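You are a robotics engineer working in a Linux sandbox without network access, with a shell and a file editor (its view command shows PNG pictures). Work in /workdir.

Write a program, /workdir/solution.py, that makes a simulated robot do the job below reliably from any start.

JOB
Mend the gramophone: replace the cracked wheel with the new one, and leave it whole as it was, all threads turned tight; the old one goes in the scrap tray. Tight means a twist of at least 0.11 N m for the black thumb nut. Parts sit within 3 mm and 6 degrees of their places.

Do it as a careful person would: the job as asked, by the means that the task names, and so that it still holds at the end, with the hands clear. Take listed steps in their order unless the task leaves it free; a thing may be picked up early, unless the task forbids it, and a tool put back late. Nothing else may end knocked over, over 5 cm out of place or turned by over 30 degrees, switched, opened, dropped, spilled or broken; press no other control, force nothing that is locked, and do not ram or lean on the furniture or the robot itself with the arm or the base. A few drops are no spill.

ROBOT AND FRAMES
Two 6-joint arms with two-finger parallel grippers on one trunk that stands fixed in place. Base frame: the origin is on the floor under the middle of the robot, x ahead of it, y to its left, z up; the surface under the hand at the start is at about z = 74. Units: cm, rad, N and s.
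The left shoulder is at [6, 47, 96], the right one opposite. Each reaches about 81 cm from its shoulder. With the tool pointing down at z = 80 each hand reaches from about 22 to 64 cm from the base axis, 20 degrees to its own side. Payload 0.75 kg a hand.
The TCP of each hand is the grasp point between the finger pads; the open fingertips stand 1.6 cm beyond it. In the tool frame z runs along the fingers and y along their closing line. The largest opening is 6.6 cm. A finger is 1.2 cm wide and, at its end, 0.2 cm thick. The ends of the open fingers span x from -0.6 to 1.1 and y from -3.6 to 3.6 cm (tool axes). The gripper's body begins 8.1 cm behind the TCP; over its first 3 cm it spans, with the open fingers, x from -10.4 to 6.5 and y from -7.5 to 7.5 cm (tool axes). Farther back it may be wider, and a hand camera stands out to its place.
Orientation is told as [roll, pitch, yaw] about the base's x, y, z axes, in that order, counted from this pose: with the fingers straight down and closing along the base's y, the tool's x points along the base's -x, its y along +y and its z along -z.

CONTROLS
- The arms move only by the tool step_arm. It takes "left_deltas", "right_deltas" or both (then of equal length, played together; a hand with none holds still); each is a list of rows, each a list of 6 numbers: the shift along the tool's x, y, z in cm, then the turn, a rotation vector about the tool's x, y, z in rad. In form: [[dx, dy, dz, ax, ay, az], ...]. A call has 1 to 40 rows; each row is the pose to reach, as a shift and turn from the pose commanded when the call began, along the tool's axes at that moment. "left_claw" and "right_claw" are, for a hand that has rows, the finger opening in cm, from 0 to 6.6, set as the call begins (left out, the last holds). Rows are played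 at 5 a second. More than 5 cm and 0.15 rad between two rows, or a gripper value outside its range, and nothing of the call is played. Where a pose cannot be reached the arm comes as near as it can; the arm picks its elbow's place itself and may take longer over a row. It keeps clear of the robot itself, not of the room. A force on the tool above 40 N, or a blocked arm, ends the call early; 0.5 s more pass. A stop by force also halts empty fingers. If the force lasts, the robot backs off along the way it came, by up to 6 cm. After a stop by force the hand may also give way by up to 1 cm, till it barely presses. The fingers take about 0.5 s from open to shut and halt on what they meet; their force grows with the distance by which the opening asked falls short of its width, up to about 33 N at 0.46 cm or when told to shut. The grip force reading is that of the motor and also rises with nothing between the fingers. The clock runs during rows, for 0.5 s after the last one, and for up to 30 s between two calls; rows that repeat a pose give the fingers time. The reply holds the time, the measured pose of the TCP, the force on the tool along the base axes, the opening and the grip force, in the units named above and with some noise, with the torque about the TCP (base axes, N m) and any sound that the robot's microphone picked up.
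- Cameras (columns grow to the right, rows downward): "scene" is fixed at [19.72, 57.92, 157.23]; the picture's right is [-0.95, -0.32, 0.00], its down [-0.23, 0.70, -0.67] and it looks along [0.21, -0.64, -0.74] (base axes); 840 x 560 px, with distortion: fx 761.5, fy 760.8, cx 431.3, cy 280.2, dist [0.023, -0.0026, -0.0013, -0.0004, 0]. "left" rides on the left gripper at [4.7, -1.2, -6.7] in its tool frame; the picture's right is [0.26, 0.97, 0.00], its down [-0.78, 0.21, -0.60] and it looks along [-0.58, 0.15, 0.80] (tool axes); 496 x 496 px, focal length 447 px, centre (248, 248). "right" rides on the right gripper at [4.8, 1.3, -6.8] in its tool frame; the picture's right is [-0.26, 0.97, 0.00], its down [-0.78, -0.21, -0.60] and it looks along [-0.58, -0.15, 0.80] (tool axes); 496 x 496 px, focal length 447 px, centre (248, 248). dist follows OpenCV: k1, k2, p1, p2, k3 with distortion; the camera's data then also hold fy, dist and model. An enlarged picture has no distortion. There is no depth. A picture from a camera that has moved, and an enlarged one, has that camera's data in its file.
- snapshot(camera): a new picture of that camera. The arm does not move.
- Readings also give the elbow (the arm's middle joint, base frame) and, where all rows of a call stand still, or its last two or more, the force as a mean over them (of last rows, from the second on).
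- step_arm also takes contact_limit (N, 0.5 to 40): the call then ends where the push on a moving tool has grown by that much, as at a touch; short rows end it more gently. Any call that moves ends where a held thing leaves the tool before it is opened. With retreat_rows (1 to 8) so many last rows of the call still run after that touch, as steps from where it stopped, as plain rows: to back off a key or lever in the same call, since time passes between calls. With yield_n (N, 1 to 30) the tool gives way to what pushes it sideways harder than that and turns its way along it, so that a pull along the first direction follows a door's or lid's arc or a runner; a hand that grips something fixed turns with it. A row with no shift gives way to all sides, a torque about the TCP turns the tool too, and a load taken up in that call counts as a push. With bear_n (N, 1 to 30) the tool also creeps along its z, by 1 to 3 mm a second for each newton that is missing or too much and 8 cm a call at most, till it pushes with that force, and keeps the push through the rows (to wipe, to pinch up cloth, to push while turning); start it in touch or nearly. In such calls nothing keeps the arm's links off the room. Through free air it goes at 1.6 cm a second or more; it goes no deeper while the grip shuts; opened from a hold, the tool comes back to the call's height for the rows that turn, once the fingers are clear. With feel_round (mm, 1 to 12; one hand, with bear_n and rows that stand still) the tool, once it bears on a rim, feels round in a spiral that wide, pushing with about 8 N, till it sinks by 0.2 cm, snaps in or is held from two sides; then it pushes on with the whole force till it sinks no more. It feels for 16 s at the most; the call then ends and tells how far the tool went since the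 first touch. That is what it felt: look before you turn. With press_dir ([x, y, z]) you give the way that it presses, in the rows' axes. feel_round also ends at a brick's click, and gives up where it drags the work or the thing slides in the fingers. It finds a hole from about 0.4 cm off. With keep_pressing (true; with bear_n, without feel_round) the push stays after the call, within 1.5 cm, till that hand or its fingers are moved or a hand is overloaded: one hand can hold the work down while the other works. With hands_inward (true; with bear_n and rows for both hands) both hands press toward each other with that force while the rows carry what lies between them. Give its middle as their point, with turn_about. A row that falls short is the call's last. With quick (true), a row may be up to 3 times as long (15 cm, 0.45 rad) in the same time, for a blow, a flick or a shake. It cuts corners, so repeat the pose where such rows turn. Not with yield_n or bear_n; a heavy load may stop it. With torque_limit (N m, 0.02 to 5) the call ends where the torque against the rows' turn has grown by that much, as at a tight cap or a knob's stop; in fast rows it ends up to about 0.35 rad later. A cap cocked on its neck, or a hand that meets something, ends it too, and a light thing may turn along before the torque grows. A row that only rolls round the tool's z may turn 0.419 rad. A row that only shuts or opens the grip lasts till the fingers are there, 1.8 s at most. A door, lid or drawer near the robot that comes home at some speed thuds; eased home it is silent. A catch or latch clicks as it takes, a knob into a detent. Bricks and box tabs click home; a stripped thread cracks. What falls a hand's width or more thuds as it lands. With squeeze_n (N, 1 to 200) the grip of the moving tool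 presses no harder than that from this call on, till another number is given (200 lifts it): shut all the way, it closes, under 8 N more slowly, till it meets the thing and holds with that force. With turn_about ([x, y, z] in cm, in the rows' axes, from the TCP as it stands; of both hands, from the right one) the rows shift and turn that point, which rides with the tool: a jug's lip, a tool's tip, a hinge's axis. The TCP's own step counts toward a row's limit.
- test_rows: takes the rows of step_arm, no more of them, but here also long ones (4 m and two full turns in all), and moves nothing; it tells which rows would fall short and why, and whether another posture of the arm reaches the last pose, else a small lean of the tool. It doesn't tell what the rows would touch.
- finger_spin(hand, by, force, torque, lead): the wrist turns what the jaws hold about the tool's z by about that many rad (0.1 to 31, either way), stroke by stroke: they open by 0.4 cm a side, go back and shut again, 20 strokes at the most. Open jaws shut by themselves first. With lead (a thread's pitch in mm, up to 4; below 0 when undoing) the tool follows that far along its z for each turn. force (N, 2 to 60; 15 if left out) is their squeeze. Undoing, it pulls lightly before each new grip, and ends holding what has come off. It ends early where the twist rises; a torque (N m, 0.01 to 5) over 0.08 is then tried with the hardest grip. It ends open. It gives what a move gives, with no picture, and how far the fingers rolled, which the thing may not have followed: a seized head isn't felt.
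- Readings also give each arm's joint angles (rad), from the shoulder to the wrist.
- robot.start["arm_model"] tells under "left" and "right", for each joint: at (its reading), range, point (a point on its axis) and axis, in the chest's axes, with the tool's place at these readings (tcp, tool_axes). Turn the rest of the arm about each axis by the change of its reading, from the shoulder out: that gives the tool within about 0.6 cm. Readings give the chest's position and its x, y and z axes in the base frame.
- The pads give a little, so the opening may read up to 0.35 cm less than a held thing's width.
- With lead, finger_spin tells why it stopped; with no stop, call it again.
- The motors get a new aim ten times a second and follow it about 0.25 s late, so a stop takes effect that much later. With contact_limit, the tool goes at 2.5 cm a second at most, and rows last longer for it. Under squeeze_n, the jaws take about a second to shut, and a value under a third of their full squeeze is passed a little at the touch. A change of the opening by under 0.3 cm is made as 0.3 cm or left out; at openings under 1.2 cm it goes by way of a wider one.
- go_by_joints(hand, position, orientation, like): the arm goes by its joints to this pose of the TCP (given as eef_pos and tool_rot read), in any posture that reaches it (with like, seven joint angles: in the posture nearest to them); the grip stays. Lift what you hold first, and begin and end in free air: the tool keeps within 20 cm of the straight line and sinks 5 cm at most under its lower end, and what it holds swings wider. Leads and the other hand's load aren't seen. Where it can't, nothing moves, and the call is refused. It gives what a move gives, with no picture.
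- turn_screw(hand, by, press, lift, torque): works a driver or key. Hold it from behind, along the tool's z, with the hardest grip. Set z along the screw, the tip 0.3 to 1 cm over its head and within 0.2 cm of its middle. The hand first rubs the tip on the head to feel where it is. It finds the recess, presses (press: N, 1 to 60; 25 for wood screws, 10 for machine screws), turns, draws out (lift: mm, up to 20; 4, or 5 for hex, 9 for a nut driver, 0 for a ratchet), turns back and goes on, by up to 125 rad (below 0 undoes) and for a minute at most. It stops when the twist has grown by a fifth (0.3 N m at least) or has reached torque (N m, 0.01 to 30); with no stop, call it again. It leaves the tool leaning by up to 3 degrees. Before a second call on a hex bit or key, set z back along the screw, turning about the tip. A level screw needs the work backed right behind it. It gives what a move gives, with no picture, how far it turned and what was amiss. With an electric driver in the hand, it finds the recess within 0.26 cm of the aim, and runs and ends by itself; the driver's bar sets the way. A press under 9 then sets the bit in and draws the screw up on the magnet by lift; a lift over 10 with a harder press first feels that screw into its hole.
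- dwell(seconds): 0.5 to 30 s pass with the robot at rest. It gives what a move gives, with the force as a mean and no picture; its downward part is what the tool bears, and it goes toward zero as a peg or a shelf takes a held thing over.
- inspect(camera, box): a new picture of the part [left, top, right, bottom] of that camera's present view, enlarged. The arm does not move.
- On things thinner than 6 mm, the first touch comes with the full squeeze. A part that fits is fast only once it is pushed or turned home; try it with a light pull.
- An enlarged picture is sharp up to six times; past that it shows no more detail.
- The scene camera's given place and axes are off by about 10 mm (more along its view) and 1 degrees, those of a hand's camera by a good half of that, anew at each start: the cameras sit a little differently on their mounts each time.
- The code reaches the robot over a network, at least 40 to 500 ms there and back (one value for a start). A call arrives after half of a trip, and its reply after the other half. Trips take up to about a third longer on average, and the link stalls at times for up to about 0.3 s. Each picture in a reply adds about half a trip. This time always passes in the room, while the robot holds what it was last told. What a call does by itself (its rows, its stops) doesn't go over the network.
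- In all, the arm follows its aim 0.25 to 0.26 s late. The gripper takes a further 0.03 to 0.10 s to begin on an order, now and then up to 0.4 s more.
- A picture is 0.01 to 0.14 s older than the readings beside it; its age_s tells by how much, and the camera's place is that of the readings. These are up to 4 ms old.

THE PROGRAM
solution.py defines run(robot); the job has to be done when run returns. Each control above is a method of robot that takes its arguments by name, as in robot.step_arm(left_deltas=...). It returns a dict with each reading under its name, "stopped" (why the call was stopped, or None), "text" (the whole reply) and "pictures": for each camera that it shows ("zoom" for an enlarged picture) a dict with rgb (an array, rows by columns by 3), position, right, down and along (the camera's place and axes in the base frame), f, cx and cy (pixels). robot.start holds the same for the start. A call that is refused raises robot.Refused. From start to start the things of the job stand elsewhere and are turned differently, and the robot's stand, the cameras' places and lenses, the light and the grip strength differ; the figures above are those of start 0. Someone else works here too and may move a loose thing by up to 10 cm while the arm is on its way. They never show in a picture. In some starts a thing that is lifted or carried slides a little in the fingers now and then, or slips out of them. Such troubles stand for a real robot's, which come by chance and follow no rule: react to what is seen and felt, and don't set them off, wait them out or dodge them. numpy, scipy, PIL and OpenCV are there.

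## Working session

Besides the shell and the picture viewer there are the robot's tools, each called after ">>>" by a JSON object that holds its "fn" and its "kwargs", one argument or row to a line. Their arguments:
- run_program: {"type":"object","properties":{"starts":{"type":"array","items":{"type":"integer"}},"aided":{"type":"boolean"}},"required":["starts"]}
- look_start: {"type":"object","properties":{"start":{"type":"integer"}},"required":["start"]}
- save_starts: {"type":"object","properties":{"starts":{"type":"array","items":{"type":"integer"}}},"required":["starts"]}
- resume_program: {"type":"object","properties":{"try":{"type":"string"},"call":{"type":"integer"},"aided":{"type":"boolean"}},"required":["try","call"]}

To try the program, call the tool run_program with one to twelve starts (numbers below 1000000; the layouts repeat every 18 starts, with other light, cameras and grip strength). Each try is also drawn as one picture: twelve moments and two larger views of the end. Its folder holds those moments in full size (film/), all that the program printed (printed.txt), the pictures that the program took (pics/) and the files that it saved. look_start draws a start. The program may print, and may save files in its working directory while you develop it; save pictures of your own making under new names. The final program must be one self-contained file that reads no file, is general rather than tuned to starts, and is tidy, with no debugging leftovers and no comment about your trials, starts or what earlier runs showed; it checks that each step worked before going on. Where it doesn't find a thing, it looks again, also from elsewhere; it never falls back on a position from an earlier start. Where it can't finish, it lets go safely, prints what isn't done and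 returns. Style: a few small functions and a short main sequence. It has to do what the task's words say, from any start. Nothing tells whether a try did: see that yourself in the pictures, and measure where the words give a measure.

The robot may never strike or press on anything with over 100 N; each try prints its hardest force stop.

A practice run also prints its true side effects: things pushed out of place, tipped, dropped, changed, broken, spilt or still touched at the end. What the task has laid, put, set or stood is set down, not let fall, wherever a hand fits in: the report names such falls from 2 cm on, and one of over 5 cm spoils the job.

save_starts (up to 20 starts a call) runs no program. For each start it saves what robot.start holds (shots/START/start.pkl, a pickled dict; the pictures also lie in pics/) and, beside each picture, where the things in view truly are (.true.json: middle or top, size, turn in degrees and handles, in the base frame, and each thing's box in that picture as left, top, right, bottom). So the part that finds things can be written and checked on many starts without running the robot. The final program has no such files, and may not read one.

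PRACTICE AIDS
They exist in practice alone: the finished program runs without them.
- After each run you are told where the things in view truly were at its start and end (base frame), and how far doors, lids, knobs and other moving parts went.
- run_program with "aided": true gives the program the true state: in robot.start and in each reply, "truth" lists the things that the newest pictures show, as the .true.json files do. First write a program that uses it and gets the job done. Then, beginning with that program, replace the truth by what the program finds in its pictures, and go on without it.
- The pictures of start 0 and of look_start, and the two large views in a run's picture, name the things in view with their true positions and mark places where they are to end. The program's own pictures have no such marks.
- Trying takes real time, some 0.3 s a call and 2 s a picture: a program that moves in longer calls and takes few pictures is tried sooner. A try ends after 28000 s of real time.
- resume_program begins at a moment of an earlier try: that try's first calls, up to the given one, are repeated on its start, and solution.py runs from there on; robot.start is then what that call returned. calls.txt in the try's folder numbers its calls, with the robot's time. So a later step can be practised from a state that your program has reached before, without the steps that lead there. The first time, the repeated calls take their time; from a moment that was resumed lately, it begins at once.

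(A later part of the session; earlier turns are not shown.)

```bash
cd /workdir; md5sum solution.py dev/solution_v3.py; wc -l solution.py; ls; ls -d runs/* 2>/dev/null | tail -5
```

```text
940b7301144a8ebe5e53c5631fd9de04  solution.py
940b7301144a8ebe5e53c5631fd9de04  dev/solution_v3.py
856 solution.py
dev
pics
runs
shots
solution.py
start0
runs/046_start5019
runs/046_start5020
runs/046_start5021
runs/047_start5004
runs/048_start5009
```

>>> {"fn": "run_program", "kwargs": {
  "starts": [7010,7011,7012,7013,7014,7020,7024,7027,7033,7034,7035,7037]
}}

```text
start 7010: the program ran to its end; ended at 827 s after 416 calls; force stops 0; side effects: none; picture: runs/049_start7010/film.png
truly, at the start (base frame, cm): new wheel middle [42.8, -17.2, 75.4], turned -48.0 degrees; gramophone platter middle [48.5, 15.5, 82.6], turned -90.0 degrees; brass spacer middle [48.5, 15.5, 85.2], turned -90.0 degrees; black thumb nut middle [48.5, 15.5, 86.7], turned -90.0 degrees; scrap tray inside top [56.0, -15.4, 74.4], turned -119.0 degrees; red portable gramophone middle [48.5, 13.0, 80.4], turned -90.0 degrees; spares board middle [39.9, -12.5, 74.4], turned -91.0 degrees; gramophone leaflet middle [75.1, 17.6, 87.3], turned -99.0 degrees; scrap tray middle [56.0, -15.4, 75.5], turned -119.0 degrees
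truly, at the end (base frame, cm): gramophone platter middle [48.5, 15.6, 82.6], turned -90.0 degrees; brass spacer middle [48.5, 15.5, 85.2], turned -91.0 degrees; black thumb nut middle [48.5, 15.5, 86.7], turned -99.0 degrees; cracked wheel middle [56.1, -15.2, 74.9], turned -38.0 degrees; scrap tray inside top [56.2, -15.4, 74.4], turned -119.0 degrees; spares board middle [39.9, -12.5, 74.4], turned -91.0 degrees; red portable gramophone middle [48.5, 13.0, 80.4], turned -90.0 degrees; scrap tray middle [56.2, -15.4, 75.5], turned -119.0 degrees; props drawer middle [46.6, -61.0, 67.2], slid to 0.0 (shut 0.0, open 32.8); gramophone leaflet middle [75.1, 17.6, 87.3], turned -99.0 degrees
truly, parts that move: props drawer slides from 0 (shut) to 328 (open) mm: 0 at the start, 0 to 0 on the way, 0 at the end
The thumb nut is tight: the wrist reads 0.42 N m.
The gramophone is mended.

start 7011: the program ran to its end; ended at 814 s after 398 calls; force stops 0; side effects: none; picture: runs/049_start7011/film.png
truly, at the start (base frame, cm): new wheel middle [31.2, -22.3, 75.4], turned 111.0 degrees; gramophone platter middle [43.5, 10.5, 82.6], turned -90.0 degrees; brass spacer middle [43.5, 10.5, 85.2], turned -90.0 degrees; black thumb nut middle [43.5, 10.5, 86.7], turned -90.0 degrees; scrap tray inside top [49.2, -16.8, 74.4], turned -100.0 degrees; spares board middle [34.9, -22.3, 74.4], turned -79.0 degrees; red portable gramophone middle [43.5, 8.0, 80.4], turned -90.0 degrees; scrap tray middle [49.2, -16.8, 75.5], turned -100.0 degrees; gramophone leaflet middle [67.4, 6.2, 87.3], turned -89.0 degrees
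truly, at the end (base frame, cm): gramophone platter middle [43.4, 10.7, 82.6], turned -90.0 degrees; brass spacer middle [43.4, 10.7, 85.2], turned -91.0 degrees; black thumb nut middle [43.4, 10.6, 86.7], turned -50.0 degrees; cracked wheel middle [49.1, -16.5, 74.9], turned -38.0 degrees; scrap tray inside top [49.4, -16.7, 74.4], turned -100.0 degrees; spares board middle [34.9, -22.4, 74.4], turned -79.0 degrees; red portable gramophone middle [43.4, 8.1, 80.4], turned -90.0 degrees; scrap tray middle [49.4, -16.7, 75.5], turned -100.0 degrees; small yellow t-shirt middle [51.0, 54.2, 77.0], its own corners (two of the hem, then the upper outer ends) [[45.6, 52.6, 74.1], [46.8, 58.8, 74.1], [49.2, 63.8, 74.1], [55.5, 52.4, 74.1]], the middle of its top edge [49.8, 59.3, 77.3], 21% lying open; props drawer middle [41.6, -66.0, 67.2], slid to 0.0 (shut 0.0, open 32.8)
truly, parts that move: props drawer slides from 0 (shut) to 328 (open) mm: 0 at the start, 0 to 0 on the way, 0 at the end
The thumb nut is tight: the wrist reads 0.38 N m.
The gramophone is mended.

start 7012: the program ran to its end; ended at 1003 s after 451 calls; force stops 0; side effects: none; picture: runs/049_start7012/film.png
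truly, at the start (base frame, cm): new wheel middle [39.7, -23.0, 75.4], turned 73.0 degrees; gramophone platter middle [48.5, 10.5, 82.6], turned -90.0 degrees; brass spacer middle [48.5, 10.5, 85.2], turned -90.0 degrees; black thumb nut middle [48.5, 10.5, 86.7], turned -90.0 degrees; scrap tray inside top [53.4, -21.8, 74.4], turned -94.0 degrees; red portable gramophone middle [48.5, 8.0, 80.4], turned -90.0 degrees; spares board middle [39.5, -18.4, 74.4], turned -116.0 degrees; scrap tray middle [53.4, -21.8, 75.5], turned -94.0 degrees
truly, at the end (base frame, cm): gramophone platter middle [48.5, 10.5, 82.6], turned -90.0 degrees; brass spacer middle [48.5, 10.5, 85.2], turned -91.0 degrees; black thumb nut middle [48.5, 10.5, 86.7], turned -105.0 degrees; cracked wheel middle [53.8, -21.5, 74.9], turned -38.0 degrees; scrap tray inside top [53.7, -21.7, 74.4], turned -94.0 degrees; spares board middle [39.5, -18.4, 74.4], turned -116.0 degrees; scrap tray middle [53.7, -21.7, 75.5], turned -94.0 degrees; red portable gramophone middle [48.5, 8.0, 80.4], turned -90.0 degrees; small yellow t-shirt middle [56.0, 54.2, 77.0], its own corners (two of the hem, then the upper outer ends) [[50.6, 52.5, 74.1], [51.9, 58.8, 74.1], [54.2, 63.7, 74.1], [60.5, 52.4, 74.1]], the middle of its top edge [54.8, 59.3, 77.3], 21% lying open; props drawer middle [46.6, -66.0, 67.2], slid to 0.0 (shut 0.0, open 32.8)
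truly, parts that move: props drawer slides from 0 (shut) to 328 (open) mm: 0 at the start, 0 to 0 on the way, 0 at the end
Trouble: the fingers missed the platter
The thumb nut is tight: the wrist reads 0.37 N m.
The gramophone is mended.

start 7013: the program ran to its end; ended at 806 s after 402 calls; force stops 0; side effects: none; picture: runs/049_start7013/film.png
truly, at the start (base frame, cm): new wheel middle [37.4, -15.1, 75.4], turned -98.0 degrees; gramophone platter middle [43.5, 15.5, 82.6], turned -90.0 degrees; brass spacer middle [43.5, 15.5, 85.2], turned -90.0 degrees; black thumb nut middle [43.5, 15.5, 86.7], turned -90.0 degrees; scrap tray inside top [49.6, -16.4, 74.4], turned -85.0 degrees; red portable gramophone middle [43.5, 13.0, 80.4], turned -90.0 degrees; spares board middle [32.7, -12.7, 74.4], turned -85.0 degrees; scrap tray middle [49.6, -16.4, 75.5], turned -85.0 degrees; gramophone leaflet middle [70.5, 2.7, 87.3], turned -80.0 degrees
truly, at the end (base frame, cm): gramophone platter middle [43.5, 15.4, 82.6], turned -92.0 degrees; brass spacer middle [43.5, 15.5, 85.2], turned -91.0 degrees; black thumb nut middle [43.5, 15.5, 86.7], turned -89.0 degrees; cracked wheel middle [49.6, -16.4, 74.9], turned -38.0 degrees; scrap tray inside top [49.8, -16.3, 74.4], turned -85.0 degrees; spares board middle [32.7, -12.7, 74.4], turned -85.0 degrees; scrap tray middle [49.8, -16.3, 75.5], turned -85.0 degrees; red portable gramophone middle [43.5, 13.0, 80.4], turned -90.0 degrees; small yellow t-shirt middle [51.0, 59.2, 77.0], its own corners (two of the hem, then the upper outer ends) [[45.6, 57.6, 74.1], [46.9, 63.8, 74.1], [49.2, 68.7, 74.1], [55.5, 57.4, 74.1]], the middle of its top edge [49.8, 64.3, 77.3], 21%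 lying open; props drawer middle [41.6, -61.0, 67.2], slid to 0.0 (shut 0.0, open 32.8)
truly, parts that move: props drawer slides from 0 (shut) to 328 (open) mm: 0 at the start, 0 to 0 on the way, 0 at the end
The thumb nut is tight: the wrist reads 0.5 N m.
The gramophone is mended.

start 7014: the program ran to its end; ended at 836 s after 441 calls; force stops 0; side effects: none; picture: runs/049_start7014/film.png
truly, at the start (base frame, cm): new wheel middle [34.2, -11.2, 75.2], turned -18.0 degrees; gramophone platter middle [43.5, 10.5, 82.6], turned -90.0 degrees; brass spacer middle [43.5, 10.5, 85.2], turned -90.0 degrees; black thumb nut middle [43.5, 10.5, 86.7], turned -90.0 degrees; scrap tray inside top [48.4, -18.4, 74.4], turned -100.0 degrees; red portable gramophone middle [43.5, 8.0, 80.4], turned -90.0 degrees; spares board middle [33.5, -17.0, 74.4], turned -89.0 degrees; gramophone leaflet middle [69.7, 14.5, 87.3], turned -100.0 degrees; scrap tray middle [48.4, -18.4, 75.5], turned -100.0 degrees
truly, at the end (base frame, cm): gramophone platter middle [43.5, 10.5, 82.6], turned -92.0 degrees; brass spacer middle [43.5, 10.5, 85.2], turned -106.0 degrees; black thumb nut middle [43.5, 10.5, 86.7], turned -101.0 degrees; cracked wheel middle [48.8, -18.4, 74.9], turned -39.0 degrees; scrap tray inside top [48.9, -18.0, 74.4], turned -100.0 degrees; spares board middle [33.5, -17.0, 74.4], turned -89.0 degrees; scrap tray middle [48.9, -18.0, 75.5], turned -100.0 degrees; red portable gramophone middle [43.5, 8.0, 80.4], turned -90.0 degrees; gramophone leaflet middle [69.7, 14.5, 87.3], turned -100.0 degrees; props drawer middle [41.6, -66.0, 67.2], slid to 0.0 (shut 0.0, open 32.8)
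truly, parts that move: props drawer slides from 0 (shut) to 328 (open) mm: 0 at the start, 0 to 0 on the way, 0 at the end
Trouble: the cracked wheel slipped out of the fingers
The thumb nut is tight: the wrist reads 0.36 N m.
The gramophone is mended.

start 7020: the program ran to its end; ended at 846 s after 414 calls; force stops 0; side effects: none; picture: runs/049_start7020/film.png
truly, at the start (base frame, cm): new wheel middle [31.9, -6.3, 75.2], turned -52.0 degrees; gramophone platter middle [43.5, 15.5, 82.6], turned -90.0 degrees; brass spacer middle [43.5, 15.5, 85.2], turned -90.0 degrees; black thumb nut middle [43.5, 15.5, 86.7], turned -90.0 degrees; scrap tray inside top [50.1, -11.4, 74.4], turned -95.0 degrees; spares board middle [33.9, -12.7, 74.4], turned -105.0 degrees; scrap tray middle [50.1, -11.4, 75.5], turned -95.0 degrees; red portable gramophone middle [43.5, 13.0, 80.4], turned -90.0 degrees
truly, at the end (base frame, cm): gramophone platter middle [43.4, 15.5, 82.6], turned -90.0 degrees; brass spacer middle [43.4, 15.5, 85.2], turned -90.0 degrees; black thumb nut middle [43.5, 15.5, 86.7], turned -107.0 degrees; cracked wheel middle [50.1, -11.5, 74.9], turned -38.0 degrees; scrap tray inside top [50.1, -11.4, 74.4], turned -95.0 degrees; spares board middle [33.9, -12.8, 74.4], turned -105.0 degrees; red portable gramophone middle [43.5, 13.0, 80.4], turned -90.0 degrees; scrap tray middle [50.1, -11.4, 75.5], turned -95.0 degrees; props drawer middle [41.6, -61.0, 67.2], slid to 0.0 (shut 0.0, open 32.8)
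truly, parts that move: props drawer slides from 0 (shut) to 328 (open) mm: 0 at the start, 0 to 0 on the way, 0 at the end
The thumb nut is tight: the wrist reads 0.36 N m.
The gramophone is mended.

start 7024: the program ran to its end; ended at 887 s after 440 calls; force stops 0; side effects: none; picture: runs/049_start7024/film.png
truly, at the start (base frame, cm): new wheel middle [30.1, -9.1, 75.4], turned -179.0 degrees; gramophone platter middle [43.5, 15.5, 82.6], turned -90.0 degrees; brass spacer middle [43.5, 15.5, 85.2], turned -90.0 degrees; black thumb nut middle [43.5, 15.5, 86.7], turned -90.0 degrees; scrap tray inside top [47.6, -17.2, 74.4], turned -108.0 degrees; red portable gramophone middle [43.5, 13.0, 80.4], turned -90.0 degrees; spares board middle [34.5, -12.0, 74.4], turned -90.0 degrees; gramophone leaflet middle [72.1, 17.8, 87.3], turned -87.0 degrees; scrap tray middle [47.6, -17.2, 75.5], turned -108.0 degrees
truly, at the end (base frame, cm): gramophone platter middle [43.5, 15.5, 82.6], turned -108.0 degrees; brass spacer middle [43.5, 15.5, 85.2], turned -83.0 degrees; black thumb nut middle [43.4, 15.6, 86.7], turned -94.0 degrees; cracked wheel middle [48.0, -16.9, 74.9], turned -38.0 degrees; scrap tray inside top [47.9, -17.0, 74.4], turned -108.0 degrees; spares board middle [34.5, -12.0, 74.4], turned -90.0 degrees; scrap tray middle [47.9, -17.0, 75.5], turned -108.0 degrees; red portable gramophone middle [43.5, 13.1, 80.4], turned -90.0 degrees; small yellow t-shirt middle [51.0, 59.2, 77.0], its own corners (two of the hem, then the upper outer ends) [[45.6, 57.6, 74.1], [46.9, 63.8, 74.1], [49.2, 68.7, 74.1], [55.5, 57.4, 74.1]], the middle of its top edge [49.8, 64.3, 77.3], 21% lying open; props drawer middle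 [41.6, -61.0, 67.2], slid to 0.0 (shut 0.0, open 32.8)
truly, parts that move: props drawer slides from 0 (shut) to 328 (open) mm: 0 at the start, 0 to 0 on the way, 0 at the end
The thumb nut is tight: the wrist reads 0.53 N m.
The gramophone is mended.

start 7027: the program ran to its end; ended at 898 s after 452 calls; force stops 0; side effects: none; picture: runs/049_start7027/film.png
truly, at the start (base frame, cm): new wheel middle [43.4, -14.4, 75.4], turned -108.0 degrees; gramophone platter middle [53.5, 15.5, 82.6], turned -90.0 degrees; brass spacer middle [53.5, 15.5, 85.2], turned -90.0 degrees; black thumb nut middle [53.5, 15.5, 86.7], turned -90.0 degrees; scrap tray inside top [58.0, -13.4, 74.4], turned -88.0 degrees; spares board middle [44.1, -10.0, 74.4], turned -73.0 degrees; scrap tray middle [58.0, -13.4, 75.5], turned -88.0 degrees; red portable gramophone middle [53.5, 13.0, 80.4], turned -90.0 degrees; small yellow t-shirt middle [61.0, 59.2, 77.0], its own corners (two of the hem, then the upper outer ends) [[55.6, 57.6, 74.1], [56.8, 63.8, 74.1], [59.2, 68.8, 74.1], [65.5, 57.4, 74.1]], the middle of its top edge [59.8, 64.3, 77.3], 21% lying open
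truly, at the end (base frame, cm): gramophone platter middle [53.5, 15.5, 82.6], turned -90.0 degrees; brass spacer middle [53.5, 15.5, 85.2], turned -90.0 degrees; black thumb nut middle [53.5, 15.5, 86.7], turned -108.0 degrees; cracked wheel middle [58.2, -13.3, 74.9], turned -39.0 degrees; scrap tray inside top [58.0, -13.4, 74.4], turned -88.0 degrees; spares board middle [44.1, -10.1, 74.4], turned -73.0 degrees; scrap tray middle [58.0, -13.4, 75.5], turned -88.0 degrees; red portable gramophone middle [53.5, 13.0, 80.4], turned -90.0 degrees; small yellow t-shirt middle [61.0, 59.2, 77.0], its own corners (two of the hem, then the upper outer ends) [[55.6, 57.6, 74.1], [56.8, 63.8, 74.1], [59.2, 68.8, 74.1], [65.5, 57.4, 74.1]], the middle of its top edge [59.8, 64.3, 77.3], 21% lying open; gramophone leaflet middle [79.2, 18.7, 87.3], turned -98.0 degrees; props drawer middle [51.6, -61.0, 67.2], slid to 0.0 (shut 0.0, open 32.8)
truly, parts that move: props drawer slides from 0 (shut) to 328 (open) mm: 0 at the start, 0 to 0 on the way, 0 at the end
Trouble: the platter slipped out of the fingers
The thumb nut is tight: the wrist reads 0.49 N m.
The gramophone is mended.

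start 7033: the program ran to its end; ended at 808 s after 420 calls; force stops 0; side effects: none; picture: runs/049_start7033/film.png
truly, at the start (base frame, cm): new wheel middle [33.3, -8.3, 75.4], turned -21.0 degrees; gramophone platter middle [43.5, 20.5, 82.6], turned -90.0 degrees; brass spacer middle [43.5, 20.5, 85.2], turned -90.0 degrees; black thumb nut middle [43.5, 20.5, 86.7], turned -90.0 degrees; scrap tray inside top [50.7, -4.8, 74.4], turned -81.0 degrees; spares board middle [37.3, -10.3, 74.4], turned -85.0 degrees; scrap tray middle [50.7, -4.8, 75.5], turned -81.0 degrees; red portable gramophone middle [43.5, 18.0, 80.4], turned -90.0 degrees
truly, at the end (base frame, cm): gramophone platter middle [43.4, 20.6, 82.6], turned -90.0 degrees; brass spacer middle [43.4, 20.6, 85.2], turned -91.0 degrees; black thumb nut middle [43.5, 20.5, 86.7], turned -101.0 degrees; cracked wheel middle [50.8, -4.7, 74.9], turned -26.0 degrees; scrap tray inside top [50.9, -4.6, 74.4], turned -81.0 degrees; spares board middle [37.3, -10.3, 74.4], turned -85.0 degrees; red portable gramophone middle [43.5, 18.0, 80.4], turned -90.0 degrees; scrap tray middle [50.9, -4.6, 75.5], turned -81.0 degrees; props drawer middle [41.6, -56.0, 67.2], slid to 0.0 (shut 0.0, open 32.8); gramophone leaflet middle [71.1, 23.6, 87.3], turned -88.0 degrees
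truly, parts that move: props drawer slides from 0 (shut) to 328 (open) mm: 0 at the start, 0 to 0 on the way, 0 at the end
The thumb nut is tight: the wrist reads 0.4 N m.
The gramophone is mended.

start 7034: the program ran to its end; ended at 1039 s after 489 calls; force stops 0; side effects: none; picture: runs/049_start7034/film.png
truly, at the start (base frame, cm): new wheel middle [35.1, -18.0, 75.4], turned 151.0 degrees; gramophone platter middle [48.5, 10.5, 82.6], turned -90.0 degrees; brass spacer middle [48.5, 10.5, 85.2], turned -90.0 degrees; black thumb nut middle [48.5, 10.5, 86.7], turned -90.0 degrees; scrap tray inside top [53.6, -14.2, 74.4], turned -80.0 degrees; spares board middle [39.2, -15.3, 74.4], turned -89.0 degrees; red portable gramophone middle [48.5, 8.0, 80.4], turned -90.0 degrees; scrap tray middle [53.6, -14.2, 75.5], turned -80.0 degrees
truly, at the end (base frame, cm): gramophone platter middle [48.6, 10.5, 82.6], turned -89.0 degrees; brass spacer middle [48.6, 10.5, 85.2], turned -91.0 degrees; black thumb nut middle [48.6, 10.5, 86.7], turned -125.0 degrees; cracked wheel middle [53.5, -14.3, 74.9], turned -38.0 degrees; scrap tray inside top [53.5, -14.5, 74.4], turned -80.0 degrees; spares board middle [39.2, -15.3, 74.4], turned -89.0 degrees; red portable gramophone middle [48.6, 8.0, 80.4], turned -90.0 degrees; scrap tray middle [53.5, -14.5, 75.5], turned -80.0 degrees; small yellow t-shirt middle [56.0, 54.2, 77.0], its own corners (two of the hem, then the upper outer ends) [[50.6, 52.5, 74.1], [51.9, 58.8, 74.1], [54.2, 63.7, 74.1], [60.5, 52.4, 74.1]], the middle of its top edge [54.8, 59.3, 77.3], 21% lying open; props drawer middle [46.6, -66.0, 67.2], slid to 0.0 (shut 0.0, open 32.8)
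truly, parts that move: props drawer slides from 0 (shut) to 328 (open) mm: 0 at the start, 0 to 0 on the way, 0 at the end
Trouble: the thread did not take
The thumb nut is tight: the wrist reads 0.49 N m.
The gramophone is mended.

start 7035: the program ran to its end; ended at 846 s after 413 calls; force stops 0; side effects: none; picture: runs/049_start7035/film.png
truly, at the start (base frame, cm): new wheel middle [30.5, -14.7, 75.4], turned 98.0 degrees; gramophone platter middle [43.5, 10.5, 82.6], turned -90.0 degrees; brass spacer middle [43.5, 10.5, 85.2], turned -90.0 degrees; black thumb nut middle [43.5, 10.5, 86.7], turned -90.0 degrees; scrap tray inside top [50.6, -19.0, 74.4], turned -100.0 degrees; red portable gramophone middle [43.5, 8.0, 80.4], turned -90.0 degrees; spares board middle [32.6, -15.7, 74.4], turned -100.0 degrees; scrap tray middle [50.6, -19.0, 75.5], turned -100.0 degrees; gramophone leaflet middle [66.7, 14.2, 87.3], turned -92.0 degrees
truly, at the end (base frame, cm): gramophone platter middle [43.5, 10.5, 82.6], turned -83.0 degrees; brass spacer middle [43.5, 10.5, 85.2], turned -91.0 degrees; black thumb nut middle [43.5, 10.5, 86.7], turned -85.0 degrees; cracked wheel middle [50.6, -19.0, 74.9], turned -39.0 degrees; scrap tray inside top [50.8, -18.9, 74.4], turned -100.0 degrees; spares board middle [32.6, -15.6, 74.4], turned -100.0 degrees; scrap tray middle [50.8, -18.9, 75.5], turned -100.0 degrees; red portable gramophone middle [43.5, 8.0, 80.4], turned -90.0 degrees; small yellow t-shirt middle [51.0, 54.2, 77.0], its own corners (two of the hem, then the upper outer ends) [[45.6, 52.6, 74.1], [46.9, 58.8, 74.1], [49.2, 63.7, 74.1], [55.5, 52.4, 74.1]], the middle of its top edge [49.8, 59.3, 77.3], 21%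 lying open; gramophone leaflet middle [66.7, 14.2, 87.3], turned -92.0 degrees; props drawer middle [41.6, -66.0, 67.2], slid to 0.0 (shut 0.0, open 32.8)
truly, parts that move: props drawer slides from 0 (shut) to 328 (open) mm: 0 at the start, 0 to 0 on the way, 0 at the end
The thumb nut is tight: the wrist reads 0.37 N m.
The gramophone is mended.

start 7037: the program ran to its end; ended at 860 s after 438 calls; force stops 0; side effects: none; picture: runs/049_start7037/film.png
truly, at the start (base frame, cm): new wheel middle [35.4, -12.0, 75.4], turned 173.0 degrees; gramophone platter middle [48.5, 20.5, 82.6], turned -90.0 degrees; brass spacer middle [48.5, 20.5, 85.2], turned -90.0 degrees; black thumb nut middle [48.5, 20.5, 86.7], turned -90.0 degrees; scrap tray inside top [55.0, -12.9, 74.4], turned -121.0 degrees; spares board middle [36.1, -7.1, 74.4], turned -82.0 degrees; red portable gramophone middle [48.5, 18.0, 80.4], turned -90.0 degrees; scrap tray middle [55.0, -12.9, 75.5], turned -121.0 degrees
truly, at the end (base frame, cm): gramophone platter middle [48.4, 20.6, 82.6], turned -90.0 degrees; brass spacer middle [48.4, 20.6, 85.2], turned -90.0 degrees; black thumb nut middle [48.4, 20.6, 86.7], turned -122.0 degrees; cracked wheel middle [55.5, -12.8, 74.9], turned -39.0 degrees; scrap tray inside top [55.3, -12.8, 74.4], turned -121.0 degrees; spares board middle [36.1, -7.0, 74.4], turned -82.0 degrees; scrap tray middle [55.3, -12.8, 75.5], turned -121.0 degrees; red portable gramophone middle [48.4, 18.1, 80.4], turned -90.0 degrees; props drawer middle [46.6, -56.0, 67.2], slid to 0.0 (shut 0.0, open 32.8)
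truly, parts that move: props drawer slides from 0 (shut) to 328 (open) mm: 0 at the start, 0 to 0 on the way, 0 at the end
The thumb nut is tight: the wrist reads 0.52 N m.
The gramophone is mended.
```

```bash
cd /workdir; ls dev; ls runs/049_start7027 runs/049_start7027/film; ls runs/049_start7027/pics | wc -l; ls runs/049_start7027/pics | tail -8; sed -n 1,5p runs/049_start7027/calls.txt | cut -c1-220
```

```text
C.pkl
C2.pkl
C3.pkl
F.pkl
G.pkl
M.pkl
__pycache__
a1.py
a2.py
a3.py
a4.py
a5.py
arms.py
b1.py
b2.py
b3.py
b4.py
b5.py
b6.py
b7.py
base.py
build.py
c1.py
c2.py
c3.py
c4.py
c5.py
c6.py
d1.py
d2.py
d3.py
d4.py
d5.py
d6.py
d7.py
d8.py
d9.py
e1.py
e2.py
e3.py
e4.py
e5.py
e6.py
e7.py
e8.py
ed.py
eyes.py
f1.py
f2.py
f3.py
f4.py
job.py
mont.py
old
plot.py
proto.py
solution_v1.py
solution_v2.py
solution_v3.py
sub.py
v1
v2
vis.py
wrap.py
runs/049_start7027:
calls.txt
film
film.png
pics
printed.txt
solution.py

runs/049_start7027/film:
00_0s.png
01_37s.png
02_63s.png
03_108s.png
04_165s.png
05_208s.png
06_288s.png
07_358s.png
08_493s.png
09_683s.png
10_766s.png
11_898s.png
104
431_left.json
431_left.png
434_left.json
434_left.png
437_left.json
437_left.png
503_left.json
503_left.png
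1 2.0 s step_arm
2 7.1 s step_arm
3 8.3 s dwell
4 8.4 s snapshot
5 12.4 s step_arm
```

```bash
cd /workdir; cat solution.py | sed -n 1,430p
```

```text
"""Mend the gramophone: take it apart, scrap the cracked wheel, fit the new one and put it together again.

Places are in cm in the work frame, which is found by sight: its origin is on the table under the spindle,
x runs to the back of the case and z up.
"""
from dataclasses import dataclass
from functools import partial
from itertools import cycle

import cv2
import numpy as np
from scipy.ndimage import gaussian_filter, map_coordinates
from scipy.optimize import least_squares
from scipy.spatial.transform import Rotation

UP = np.array([0.0, 0.0, 1.0])
CIRCLE = np.array([[np.cos(a), np.sin(a), 0] for a in np.linspace(0, 2 * np.pi, 48, endpoint=False)])
FINGERS_DOWN = np.diag([-1.0, 1.0, -1.0])
SHOULDER = {"left": np.array([6.0, 47.0, 96.0]), "right": np.array([6.0, -47.0, 96.0])}
WRIST_TO_TCP = 20.0
FINGERTIP = 1.6
OPEN = 6.6
TABLE_HEIGHT = 74.0

# Outline of one finger in tool axes, its inner face at y = 0.
FINGER = np.array([[1.44, 1.65, -1.5], [0.8, 0.3, 1.6], [0.8, 0, 1.6], [-0.15, 0, 1.6], [-1.8, 0.47, -3]])
# Corners of the gramophone's cream deck.
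DECK = np.array([[10.41, -15.48, 5.8], [10.41, 10.12, 5.8], [-10.21, 10.12, 5.8], [-10.21, -15.48, 5.8]])

# A hand's calibration: place and yaw of the work frame, joint offsets, shift and turn of the camera.
ORIGIN, YAW, JOINTS, CAMERA_SHIFT, CAMERA_TURN = slice(0, 3), 3, slice(4, 10), slice(10, 13), slice(13, 16)
CALIBRATION_SPREAD = np.r_[20, 20, 1, 0.3, 0.01, 0.015, 0.015, [0.05] * 3, [0.7] * 3, [0.008] * 3]


@dataclass(eq=False)
class Part:
    name: str
    drums: list  # radius, bottom and top of the cylinders that make its outline
    seat: np.ndarray  # the middle of its foot in the whole gramophone
    entry: float  # the height of its foot where it meets the top of its pin
    width: float  # the opening of the fingers that hold it
    grip: float = 1.85  # the height of the TCP over its foot
    yaw: float = 0.0  # of the hand at its seat
    brass: bool = False
    parking: np.ndarray = None  # where it is put aside
    place: np.ndarray = None  # where it was last seen or put


STUD = np.array([-3.83, 3.9, 0.0])
WHEEL_DRUMS = [(2.52, 0.2, 0.82), (1.96, 0.96, 1.0)]
NUT = Part("thumb nut", [(1.37, 0.15, 1.45)], 11.85 * UP, 12.7, 2.62)
SPACER = Part("spacer", [(1.18, 0, 1.2), (1.18, 1.2, 1.2)], 10.6 * UP, 12.7, 2.27, brass=True)
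PLATTER = Part("platter", [(8.11, 2.35, 2.58), (8.43, 2.37, 2.5), (1.8, 3.78, 3.97)], 6.6 * UP, 10.7, 3.56, 4.5)
CAP = Part("cap", [(0.75, 0.05, 1.2), (0.75, 1.2, 1.2)], STUD + 7.3 * UP, 8.15, 1.37, yaw=-0.9)
OLD = Part("cracked wheel", WHEEL_DRUMS, STUD + 6.3 * UP, 8.15, 4.92, yaw=-0.9)
NEW = Part("new wheel", WHEEL_DRUMS, STUD + 6.3 * UP, 8.15, 4.92, yaw=-0.9, brass=True)
PARTS = NUT, SPACER, PLATTER, CAP, OLD, NEW


def unit(v):
    return v / (np.linalg.norm(v, axis=-1, keepdims=True) + 1e-12)


def turn(vector):
    return Rotation.from_rotvec(vector).as_matrix()


def turn_vector(matrix):
    return Rotation.from_matrix(matrix).as_rotvec()


class Posture:
    """One arm as a reply reads it."""

    def __init__(self, reply, side):
        self.width = reply[side + "_width"]
        self.tcp = np.array(reply[side + "_eef_pos"])
        self.axes = Rotation.from_euler("xyz", reply[side + "_tool_rot"]).as_matrix() @ FINGERS_DOWN
        shoulder, elbow, along = SHOULDER[side], np.array(reply[side + "_elbow"]), self.axes[:, 2]
        wrist = self.tcp - WRIST_TO_TCP * along
        across, forearm = unit(np.cross(UP, wrist - shoulder)), unit(wrist - elbow)
        wrist_hinge = turn(reply[side + "_joint angles"][4] * forearm) @ across
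        hinges = np.array([UP, across, across, forearm, wrist_hinge, along])
        levers = self.tcp - np.array([shoulder, shoulder, elbow, wrist, wrist, wrist])
        self.jacobian = np.hstack([np.cross(hinges, levers), hinges]).T

    def pose(self, calibration):
        """The true place and axes of the tool in the work frame."""
        error, frame = self.jacobian @ calibration[JOINTS], turn(-calibration[YAW] * UP)
        return frame @ (self.tcp + error[:3] - calibration[ORIGIN]), frame @ turn(error[3:]) @ self.axes


# Seeing


def sample(image, pixels):
    return map_coordinates(image, [pixels[..., 1], pixels[..., 0]], order=1, cval=np.nan)


def normals(line):
    return unit(np.gradient(line, axis=-2)[..., ::-1] * [1, -1])


class View:
    """A hand camera's picture. Outlines run so that their normals point to the brighter side."""

    def __init__(self, picture, posture):
        self.posture, self.focal = posture, picture["f"]
        self.centre = np.array([picture["cx"], picture["cy"]]) - 0.5
        self.mount = (picture["position"] - posture.tcp) @ posture.axes
        self.aim = posture.axes.T @ np.array([picture["right"], picture["down"], picture["along"]]).T
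        self.red, self.green, self.blue = (gaussian_filter(c + 10.0, 0.7) for c in np.moveaxis(picture["rgb"], 2, 0))

    def tool_pixels(self, points, calibration):
        rays = (points - self.mount - calibration[CAMERA_SHIFT]) @ (turn(calibration[CAMERA_TURN]) @ self.aim)
        return self.focal * rays[..., :2] / np.maximum(rays[..., 2:], 0.1) + self.centre

    def pixels(self, points, calibration):
        tcp, axes = self.posture.pose(calibration)
        return self.tool_pixels((points - tcp) @ axes, calibration)

    def eye(self, calibration):
        tcp, axes = self.posture.pose(calibration)
        return tcp + axes @ (self.mount + calibration[CAMERA_SHIFT])

    def fingers(self):
        finger = FINGER + [0, self.posture.width / 2, 0]
        return finger[::-1], finger * [1, -1, 1]

    def finger_edges(self):
        sides = [(a, b) for finger in self.fingers() for a, b in zip(finger, finger[1:])]
        return np.array([np.linspace(a, b, 22)[1:-1] for a, b in sides if np.linalg.norm(a - b) > 0.5])

    def unhidden(self, calibration):
        """A picture that is 1 where the fingers leave the view free and nan elsewhere."""
        hidden = np.zeros(self.green.shape, np.uint8)
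        for finger in self.fingers():
            corners = self.tool_pixels(finger, calibration)
            corners[[0, -1]] += 9 * (corners[[0, -1]] - corners[[1, -2]])
            cv2.fillPoly(hidden, [corners.astype(np.int32)], 1)
        return np.where(cv2.dilate(hidden, np.ones((7, 7))), np.nan, 1.0)

    def matcher(self, blur, free=1.0):
        """A function that tells, from -1 to 1, how well each point of some outlines follows an edge."""
        slopes = [gaussian_filter(np.log(c), blur, (0, 1)) + 1j * gaussian_filter(np.log(c), blur, (1, 0))
                  for c in (self.red, self.green, self.blue)]
        size = np.sqrt(np.mean(np.abs(slopes) ** 2, 0)) + 1e-9
        field = free * np.mean(np.square(slopes), 0) / (size * (size + 0.03 / blur))
        return lambda lines: np.nan_to_num((sample(field, lines) * (normals(lines) @ [1, -1j]) ** 2).real)

    def edges_near(self, lines, reach, free=1.0):
        """For each point of some outlines: whether an edge is near, its pixel and its normal."""
        normal, steps = normals(lines).reshape(-1, 1, 2), np.arange(-reach - 1, reach + 1.1, 0.5)
        path = lines.reshape(-1, 1, 2) + steps[:, None] * normal
        profile = np.mean([sample(self.green * free, path + k * normal[..., ::-1] * [1, -1]) for k in (-2, 0, 2)], 0)
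        rise, steps = np.nan_to_num(profile[:, 4:] - profile[:, :-4]), steps[2:-2]
        best = (rise * np.exp(-0.5 * (steps / reach) ** 2)).argmax(1)[:, None]
        peak = np.take_along_axis(rise, best, 1)
        weight = np.maximum(rise - peak / 2, 0) * (abs(steps - steps[best]) <= 2) + 1e-9
        found = lines.reshape(-1, 2) + (weight @ steps / weight.sum(1))[:, None] * normal[:, 0]
        return (peak[:, 0] > 12) & ~np.isnan(profile).any(1), found, normal[:, 0]


def deck_edges():
    return np.array([np.linspace(a, b, 34)[1:-1] for a, b in zip(DECK, np.roll(DECK, -1, 0))])


def finger_misfit(view, calibration, reach):
    """A function that tells how many pixels a calibration puts the fingers' edges off."""
    edges = view.finger_edges()
    seen, found, normal = view.edges_near(view.tool_pixels(edges, calibration), reach)
    points = edges.reshape(-1, 3)[seen]
    return lambda c: ((view.tool_pixels(points, c) - found[seen]) * normal[seen]).sum(1)


def deck_misfit(view, calibration, reach):
    """The same for the line where the cream deck meets the red case, as far as the deck does not hide it."""
    edges, redness = deck_edges(), view.red / view.green
    seen, found, normal = view.edges_near(view.pixels(edges, calibration), reach, view.unhidden(calibration))
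    seen &= sample(redness, found - 2.5 * normal) > 1.2 * sample(redness, found + 3 * normal)
    outward = np.cross(unit(np.gradient(edges, axis=1)), UP) + 0.7 * UP
    seen &= ((view.eye(calibration) - edges) * outward).sum(2).ravel() > 0
    points = edges.reshape(-1, 3)[seen]
    return lambda c: ((view.pixels(points, c) - found[seen]) * normal[seen]).sum(1)


def height_misfit(view, calibration, reach):
    """The same for the hand's height over the table, which its readings give to about 2 mm."""
    return lambda c: 10 * (view.posture.pose(c)[0] - view.posture.tcp + TABLE_HEIGHT)[2:]


def fit(evidence, calibration, prior, spread, reaches=(20, 10, 5, 3)):
    """The calibration near the prior that lays the known outlines onto the edges in some views."""
    x = (calibration - prior) / spread
    for reach in reaches:
        misfits = [misfit(view, prior + x * spread, reach) for misfit, view in evidence]
        x = least_squares(lambda x: np.concatenate(
            [np.arcsinh(misfit(prior + x * spread) * 4 / reach) for misfit in misfits] + [1.5 * x]), x, max_nfev=15).x
    return prior + x * spread


def seek(score, spread, grain, matchers):
    """The offsets within a spread that score best, narrowed down from blurred edges to sharp ones."""
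    random = np.random.default_rng(0)
    count = int(np.clip(np.prod(1 + np.divide(spread, grain)), 4000, 20000))
    guesses = random.uniform(-1, 1, (count, len(spread))) * spread
    for stage, matcher in enumerate(np.repeat(matchers, 6)):
        scores = score(guesses, matcher)
        best = guesses[np.argsort(-scores)[:30]]
        steps = random.normal(size=(300, len(spread))) * grain * 0.85 ** stage
        guesses = np.clip(np.vstack([best, best.repeat(10, 0) + steps]), np.negative(spread), spread)
    return best[0], scores.max()


def rough_camera(view, calibration):
    """Shift the camera in a calibration to where the fingers are seen from."""
    def score(shifts, matcher):
        return matcher(view.tool_pixels(view.finger_edges() - shifts[:, None, None], calibration)).mean((1, 2))

    calibration[CAMERA_SHIFT] += seek(score, [2.2] * 3, [0.13] * 3, [view.matcher(6), view.matcher(3)])[0]


def rough_deck(view, calibration):
    """Shift the work frame in a calibration to where the deck and the platter are seen."""
    outline = np.concatenate([deck_edges()[:, ::4], (8.3 * CIRCLE + 9.1 * UP).reshape(-1, 8, 3)])

    def score(poses, matcher):
        points = outline @ turn(-poses[:, 3:] * UP)[:, None] + poses[:, None, None, :3]
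        return matcher(view.pixels(points, calibration)).mean((1, 2))

    matchers = [view.matcher(blur, view.unhidden(calibration)) for blur in (7, 4)]
    best, _ = seek(score, [14, 14, 0, 0.3], [0.6, 0.6, 1, 0.06], matchers)
    calibration[ORIGIN] += turn(calibration[YAW] * UP) @ best[:3]
    calibration[YAW] += best[3]


def deck_fits(views, calibration):
    misfits = [abs(deck_misfit(view, calibration, 3)(calibration)) for view in views]
    return sum(map(len, misfits)) >= 20 * len(views) and all(np.median(m) < 1.5 for m in misfits if len(m) > 10)


def spot(view, calibration, part, near, reach, rise, tilt=0.0):
    """Look for a part within some reach of a place: its foot, its axis and how well it matches."""
    radius, height = part.drums[0][0], np.mean(part.drums[0][1:])
    radii, bottoms, tops = np.array(part.drums + [(0.65 * radius, height, height)]).T[..., None]
    eye, brass = view.eye(calibration), 1.0 * (view.red > 2 * view.blue)

    def score(offsets, matcher):
        feet, tilts = near + offsets[:, :3], turn(-np.c_[offsets[:, 3:], np.zeros(len(offsets))])
        heights = np.where(((eye - feet) @ CIRCLE.T)[:, None] > radii, bottoms, tops)
        rings = (radii[..., None] * CIRCLE + heights[..., None] * UP) @ tilts[:, None]
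        lines = view.pixels(rings + feet[:, None, None], calibration)
        share = np.nan_to_num(sample(brass, lines[:, -1])).mean(1)
        return (share > 0.4 if part.brass else share < 0.2) * matcher(lines[:, :-1]).mean((1, 2))

    pixel = np.linalg.norm(eye - near) / view.focal
    blurs = np.geomspace(np.clip(min(radius / 9, reach / 5) / pixel, 2, 6), 1, 3)
    matchers = [view.matcher(blur, view.unhidden(calibration)) for blur in blurs]
    grain = pixel * blurs[0] * np.array([1, 1, 2, 0.7, 0.7])
    best, match = seek(score, [reach, reach, rise, tilt, tilt], grain, matchers)
    return near + best[:3], turn(np.r_[best[3:], 0]) @ UP, match


def spot_tray(view, calibration):
    """The middle of the blue scrap tray's floor, or None."""
    steps = np.arange(-25, 25, 0.25)
    grid = np.stack(np.meshgrid(steps + 5, steps - 30, [2.2]), -1)[:, :, 0]
    blue = sample((view.blue > 1.8 * view.red) * view.unhidden(calibration), view.pixels(grid, calibration)) > 0.5
    count, labels = cv2.connectedComponents(blue.astype(np.uint8))
    patch = max((grid[labels == k][:, :2] for k in range(1, count)), key=len, default=[])
    return np.r_[cv2.minAreaRect(np.float32(patch))[0], 0.4] if len(patch) > 500 else None


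# Moving

DEAD_BAND = np.array([0.004, 0.011, 0.004, 0, 0, 0])  # rad by which friction holds each joint back
SOFTNESS = np.array([0, 1, 0.6, 0, 0, 0])  # how the joints share in giving way to an upward push
SAG = 0.025  # rad by which the tool hangs below its command
CLEAR = 16.5  # the height at which the TCP passes over the gramophone
REACH = 59.0  # how far from its shoulder a hand can point straight down


class Trouble(Exception):
    """A step did not work."""


def require(condition, complaint):
    if not condition:
        raise Trouble(complaint)


def facing(yaw, lean=0.0):
    """The axes of a tool that points down, or down and ahead by a lean."""
    return turn(yaw * UP) @ turn([0, -lean, 0]) @ FINGERS_DOWN


class Hand:
    """One arm with its camera, moved in the work frame."""

    def __init__(self, robot, side):
        self.robot, self.side, self.other = robot, side, None
        self.calibration = np.zeros(len(CALIBRATION_SPREAD))
        self.load = None  # the part that it carries
        self.hold, self.lean = None, 0.0  # where that part's foot is in tool axes, and the lean that keeps it level
        self.heard = ""
        self.note(robot.start)

    def note(self, reply):
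        self.stopped, self.posture = reply.get("stopped") or "", Posture(reply, self.side)
        self.push, self.twist = reply[self.side + "_force"][2], reply[self.side + "_ft_torque"][2]
        self.heard += "".join(line for line in reply["text"].splitlines() if line.startswith("heard"))

    @property
    def place(self):
        return self.posture.pose(self.calibration)[0]

    @property
    def axes(self):
        return self.posture.pose(self.calibration)[1]

    @property
    def shoulder(self):
        return (SHOULDER[self.side] - self.calibration[ORIGIN]) @ turn(self.calibration[YAW] * UP)

    def heading(self, place):
        """The direction from the shoulder to a place."""
        x, y, _ = place - self.shoulder
        return np.arctan2(y, x)

    def distance(self, place):
        return np.linalg.norm((place - self.shoulder)[:2])

    def look(self):
        self.note(self.robot.dwell(seconds=0.5))
        return View(self.robot.snapshot(camera=self.side)["pictures"][self.side], self.posture)

    def row(self, twist):
        """A shift and turn in base axes as a row; the commanded axes lead the sagging tool."""
        commanded = turn(-SAG * self.posture.jacobian[3:, 1]) @ self.posture.axes
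        return np.r_[twist[:3] @ commanded, twist[3:] @ self.posture.axes]

    def play(self, rows, claw=None, **options):
        """Play some rows and check that the load is still in the fingers."""
        if claw is not None:
            options[self.side + "_claw"] = claw
        self.note(self.robot.step_arm(**{self.side + "_deltas": np.array(rows, float).tolist()}, **options))
        part = self.load
        if part and ("left the tool" in self.stopped or self.posture.width < part.width / 2):
            part.place, self.load = self.place * [1, 1, 0], None
            raise Trouble(f"the {part.name} slipped out of the fingers")

    def claw(self, width):
        self.play(np.zeros((3, 6)), width)

    def move(self, place, axes=None, claw=None, speed=3.0, circle=0.0):
        """Go straight to a pose, overshooting each joint's friction; there, feel round in a spiral if asked."""
        jacobian, tool = self.posture.jacobian, self.posture.axes
        twist = np.r_[turn(self.calibration[YAW] * UP) @ (place - self.place),
                      np.zeros(3) if axes is None else tool @ turn_vector(self.axes.T @ axes)]
        moving = np.clip(np.linalg.solve(jacobian, twist) / [0.002, 0.004, 0.008, 1, 1, 1], -1, 1)
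        goal, kick = self.row(twist), self.row(jacobian @ (DEAD_BAND * moving))
        count = int(min(37, max(np.linalg.norm(goal[:3]) / speed, np.linalg.norm(goal[3:]) / 0.125))) + 1
        swings = [circle * k / (38 - count) * CIRCLE[6 * k % 48] for k in range(1, 39 - count)] if circle else []
        self.play([goal * min(1, (k + 1) / count) + kick for k in range(count + 1)]
                  + [goal + kick + self.row(np.r_[s, np.cross(tool[:, 2], s) / WRIST_TO_TCP]) for s in swings]
                  + [goal], claw)

    def settle(self, place, axes, within, **options):
        """Move and correct till the tool is within some distance of a place or bears on something."""
        for attempt in range(6):
            self.move(place, axes, **options)
            if np.linalg.norm(place - self.place) < within + 0.02 * attempt or self.push > 8:
                break

    def travel(self, place, axes, **options):
        """Rise clear of the gramophone, cross over and come down to a place."""
        height = CLEAR + (self.hold[2] - 2 if self.load else 0)
        if self.place[2] < height - 1:
            self.move(np.r_[self.place[:2], height])
        self.move(np.r_[place[:2], max(height, place[2])], axes, **options)
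        if place[2] < height:
            self.move(place, axes)

    def lower(self, height):
        """Go down till the tool bears on something or reaches a height."""
        for _ in range(5):
            self.move(np.r_[self.place[:2], height], speed=0.5)
            if self.push > 4 or self.place[2] < height + 0.1:
                break

    def press(self, depth):
        """Aim past what the tool touches, in the direction in which the soft arm pushes straight down."""
        jacobian = self.posture.jacobian
        twist = jacobian @ (SOFTNESS * jacobian[2])
        self.play(np.linspace(0, self.row(-depth * twist / twist[2]), 3 + int(abs(depth)))[1:])

    def pull(self, force, rise):
        """Pull upward, harder and harder up to a force, and tell whether the hand came up."""
        height = self.place[2]
        for _ in range(20):
            self.press(-0.45)
            if self.place[2] > height + rise or self.push < -force:
                break
        return self.place[2] > height + rise

    def roll(self, angle, claw=None, step=0.38, **options):
        angles = np.r_[0, 0, np.linspace(0, angle, int(abs(angle) / step) + 2)]
        self.play(np.outer(angles, [0, 0, 0, 0, 0, 1]), claw, **options)

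    def release(self):
        self.load = None
        self.claw(min(OPEN, self.posture.width + 1.1))
        self.move(self.place + 4 * UP)


# Finding things

# Places and yaws from which each hand sees the deck's edges.
DECK_LOOKS = {
    "left": [(-13, 0, 28, 0), (-9, 8, 26, -0.8), (-6, 12, 24, 0), (-4, 0, 21, 0), (-3, 4, 21, -1.5),
             (0, 13, 25, -1.55)],
    "right": [(-17, -25, 23, 0.9), (-22, -18, 22, 0.5), (-14, -32, 18, 1), (-14, -23, 22, 1.4)]}
# Middles of the patches of table and gramophone that each hand searches for a loose part.
SEARCH = {
    "left": [(-13, 28, 0), (0, 22, 0), (-15, 10, 0), (-15, -8, 0), (0, 34, 0), (-4, 2, 9.1), (-4, 2, 7.3), (-4, 2, 6)],
    "right": [(-9, -26, 0.5), (-15, -18, 0), (-2, -36, 0), (-14, -38, 0), (-2, -26, 0.4)]}
# The same round the place where a part was last.
AROUND = np.array([(-7, 5, 0), (-7, -5, 0), (1, -9, 0), (1, 9, 0)])
# Where each hand sees its fingers against the bare table.
FINGER_LOOK = {"left": np.array([-12, 22, 17.5]), "right": np.array([-14, -36, 17.5])}
```

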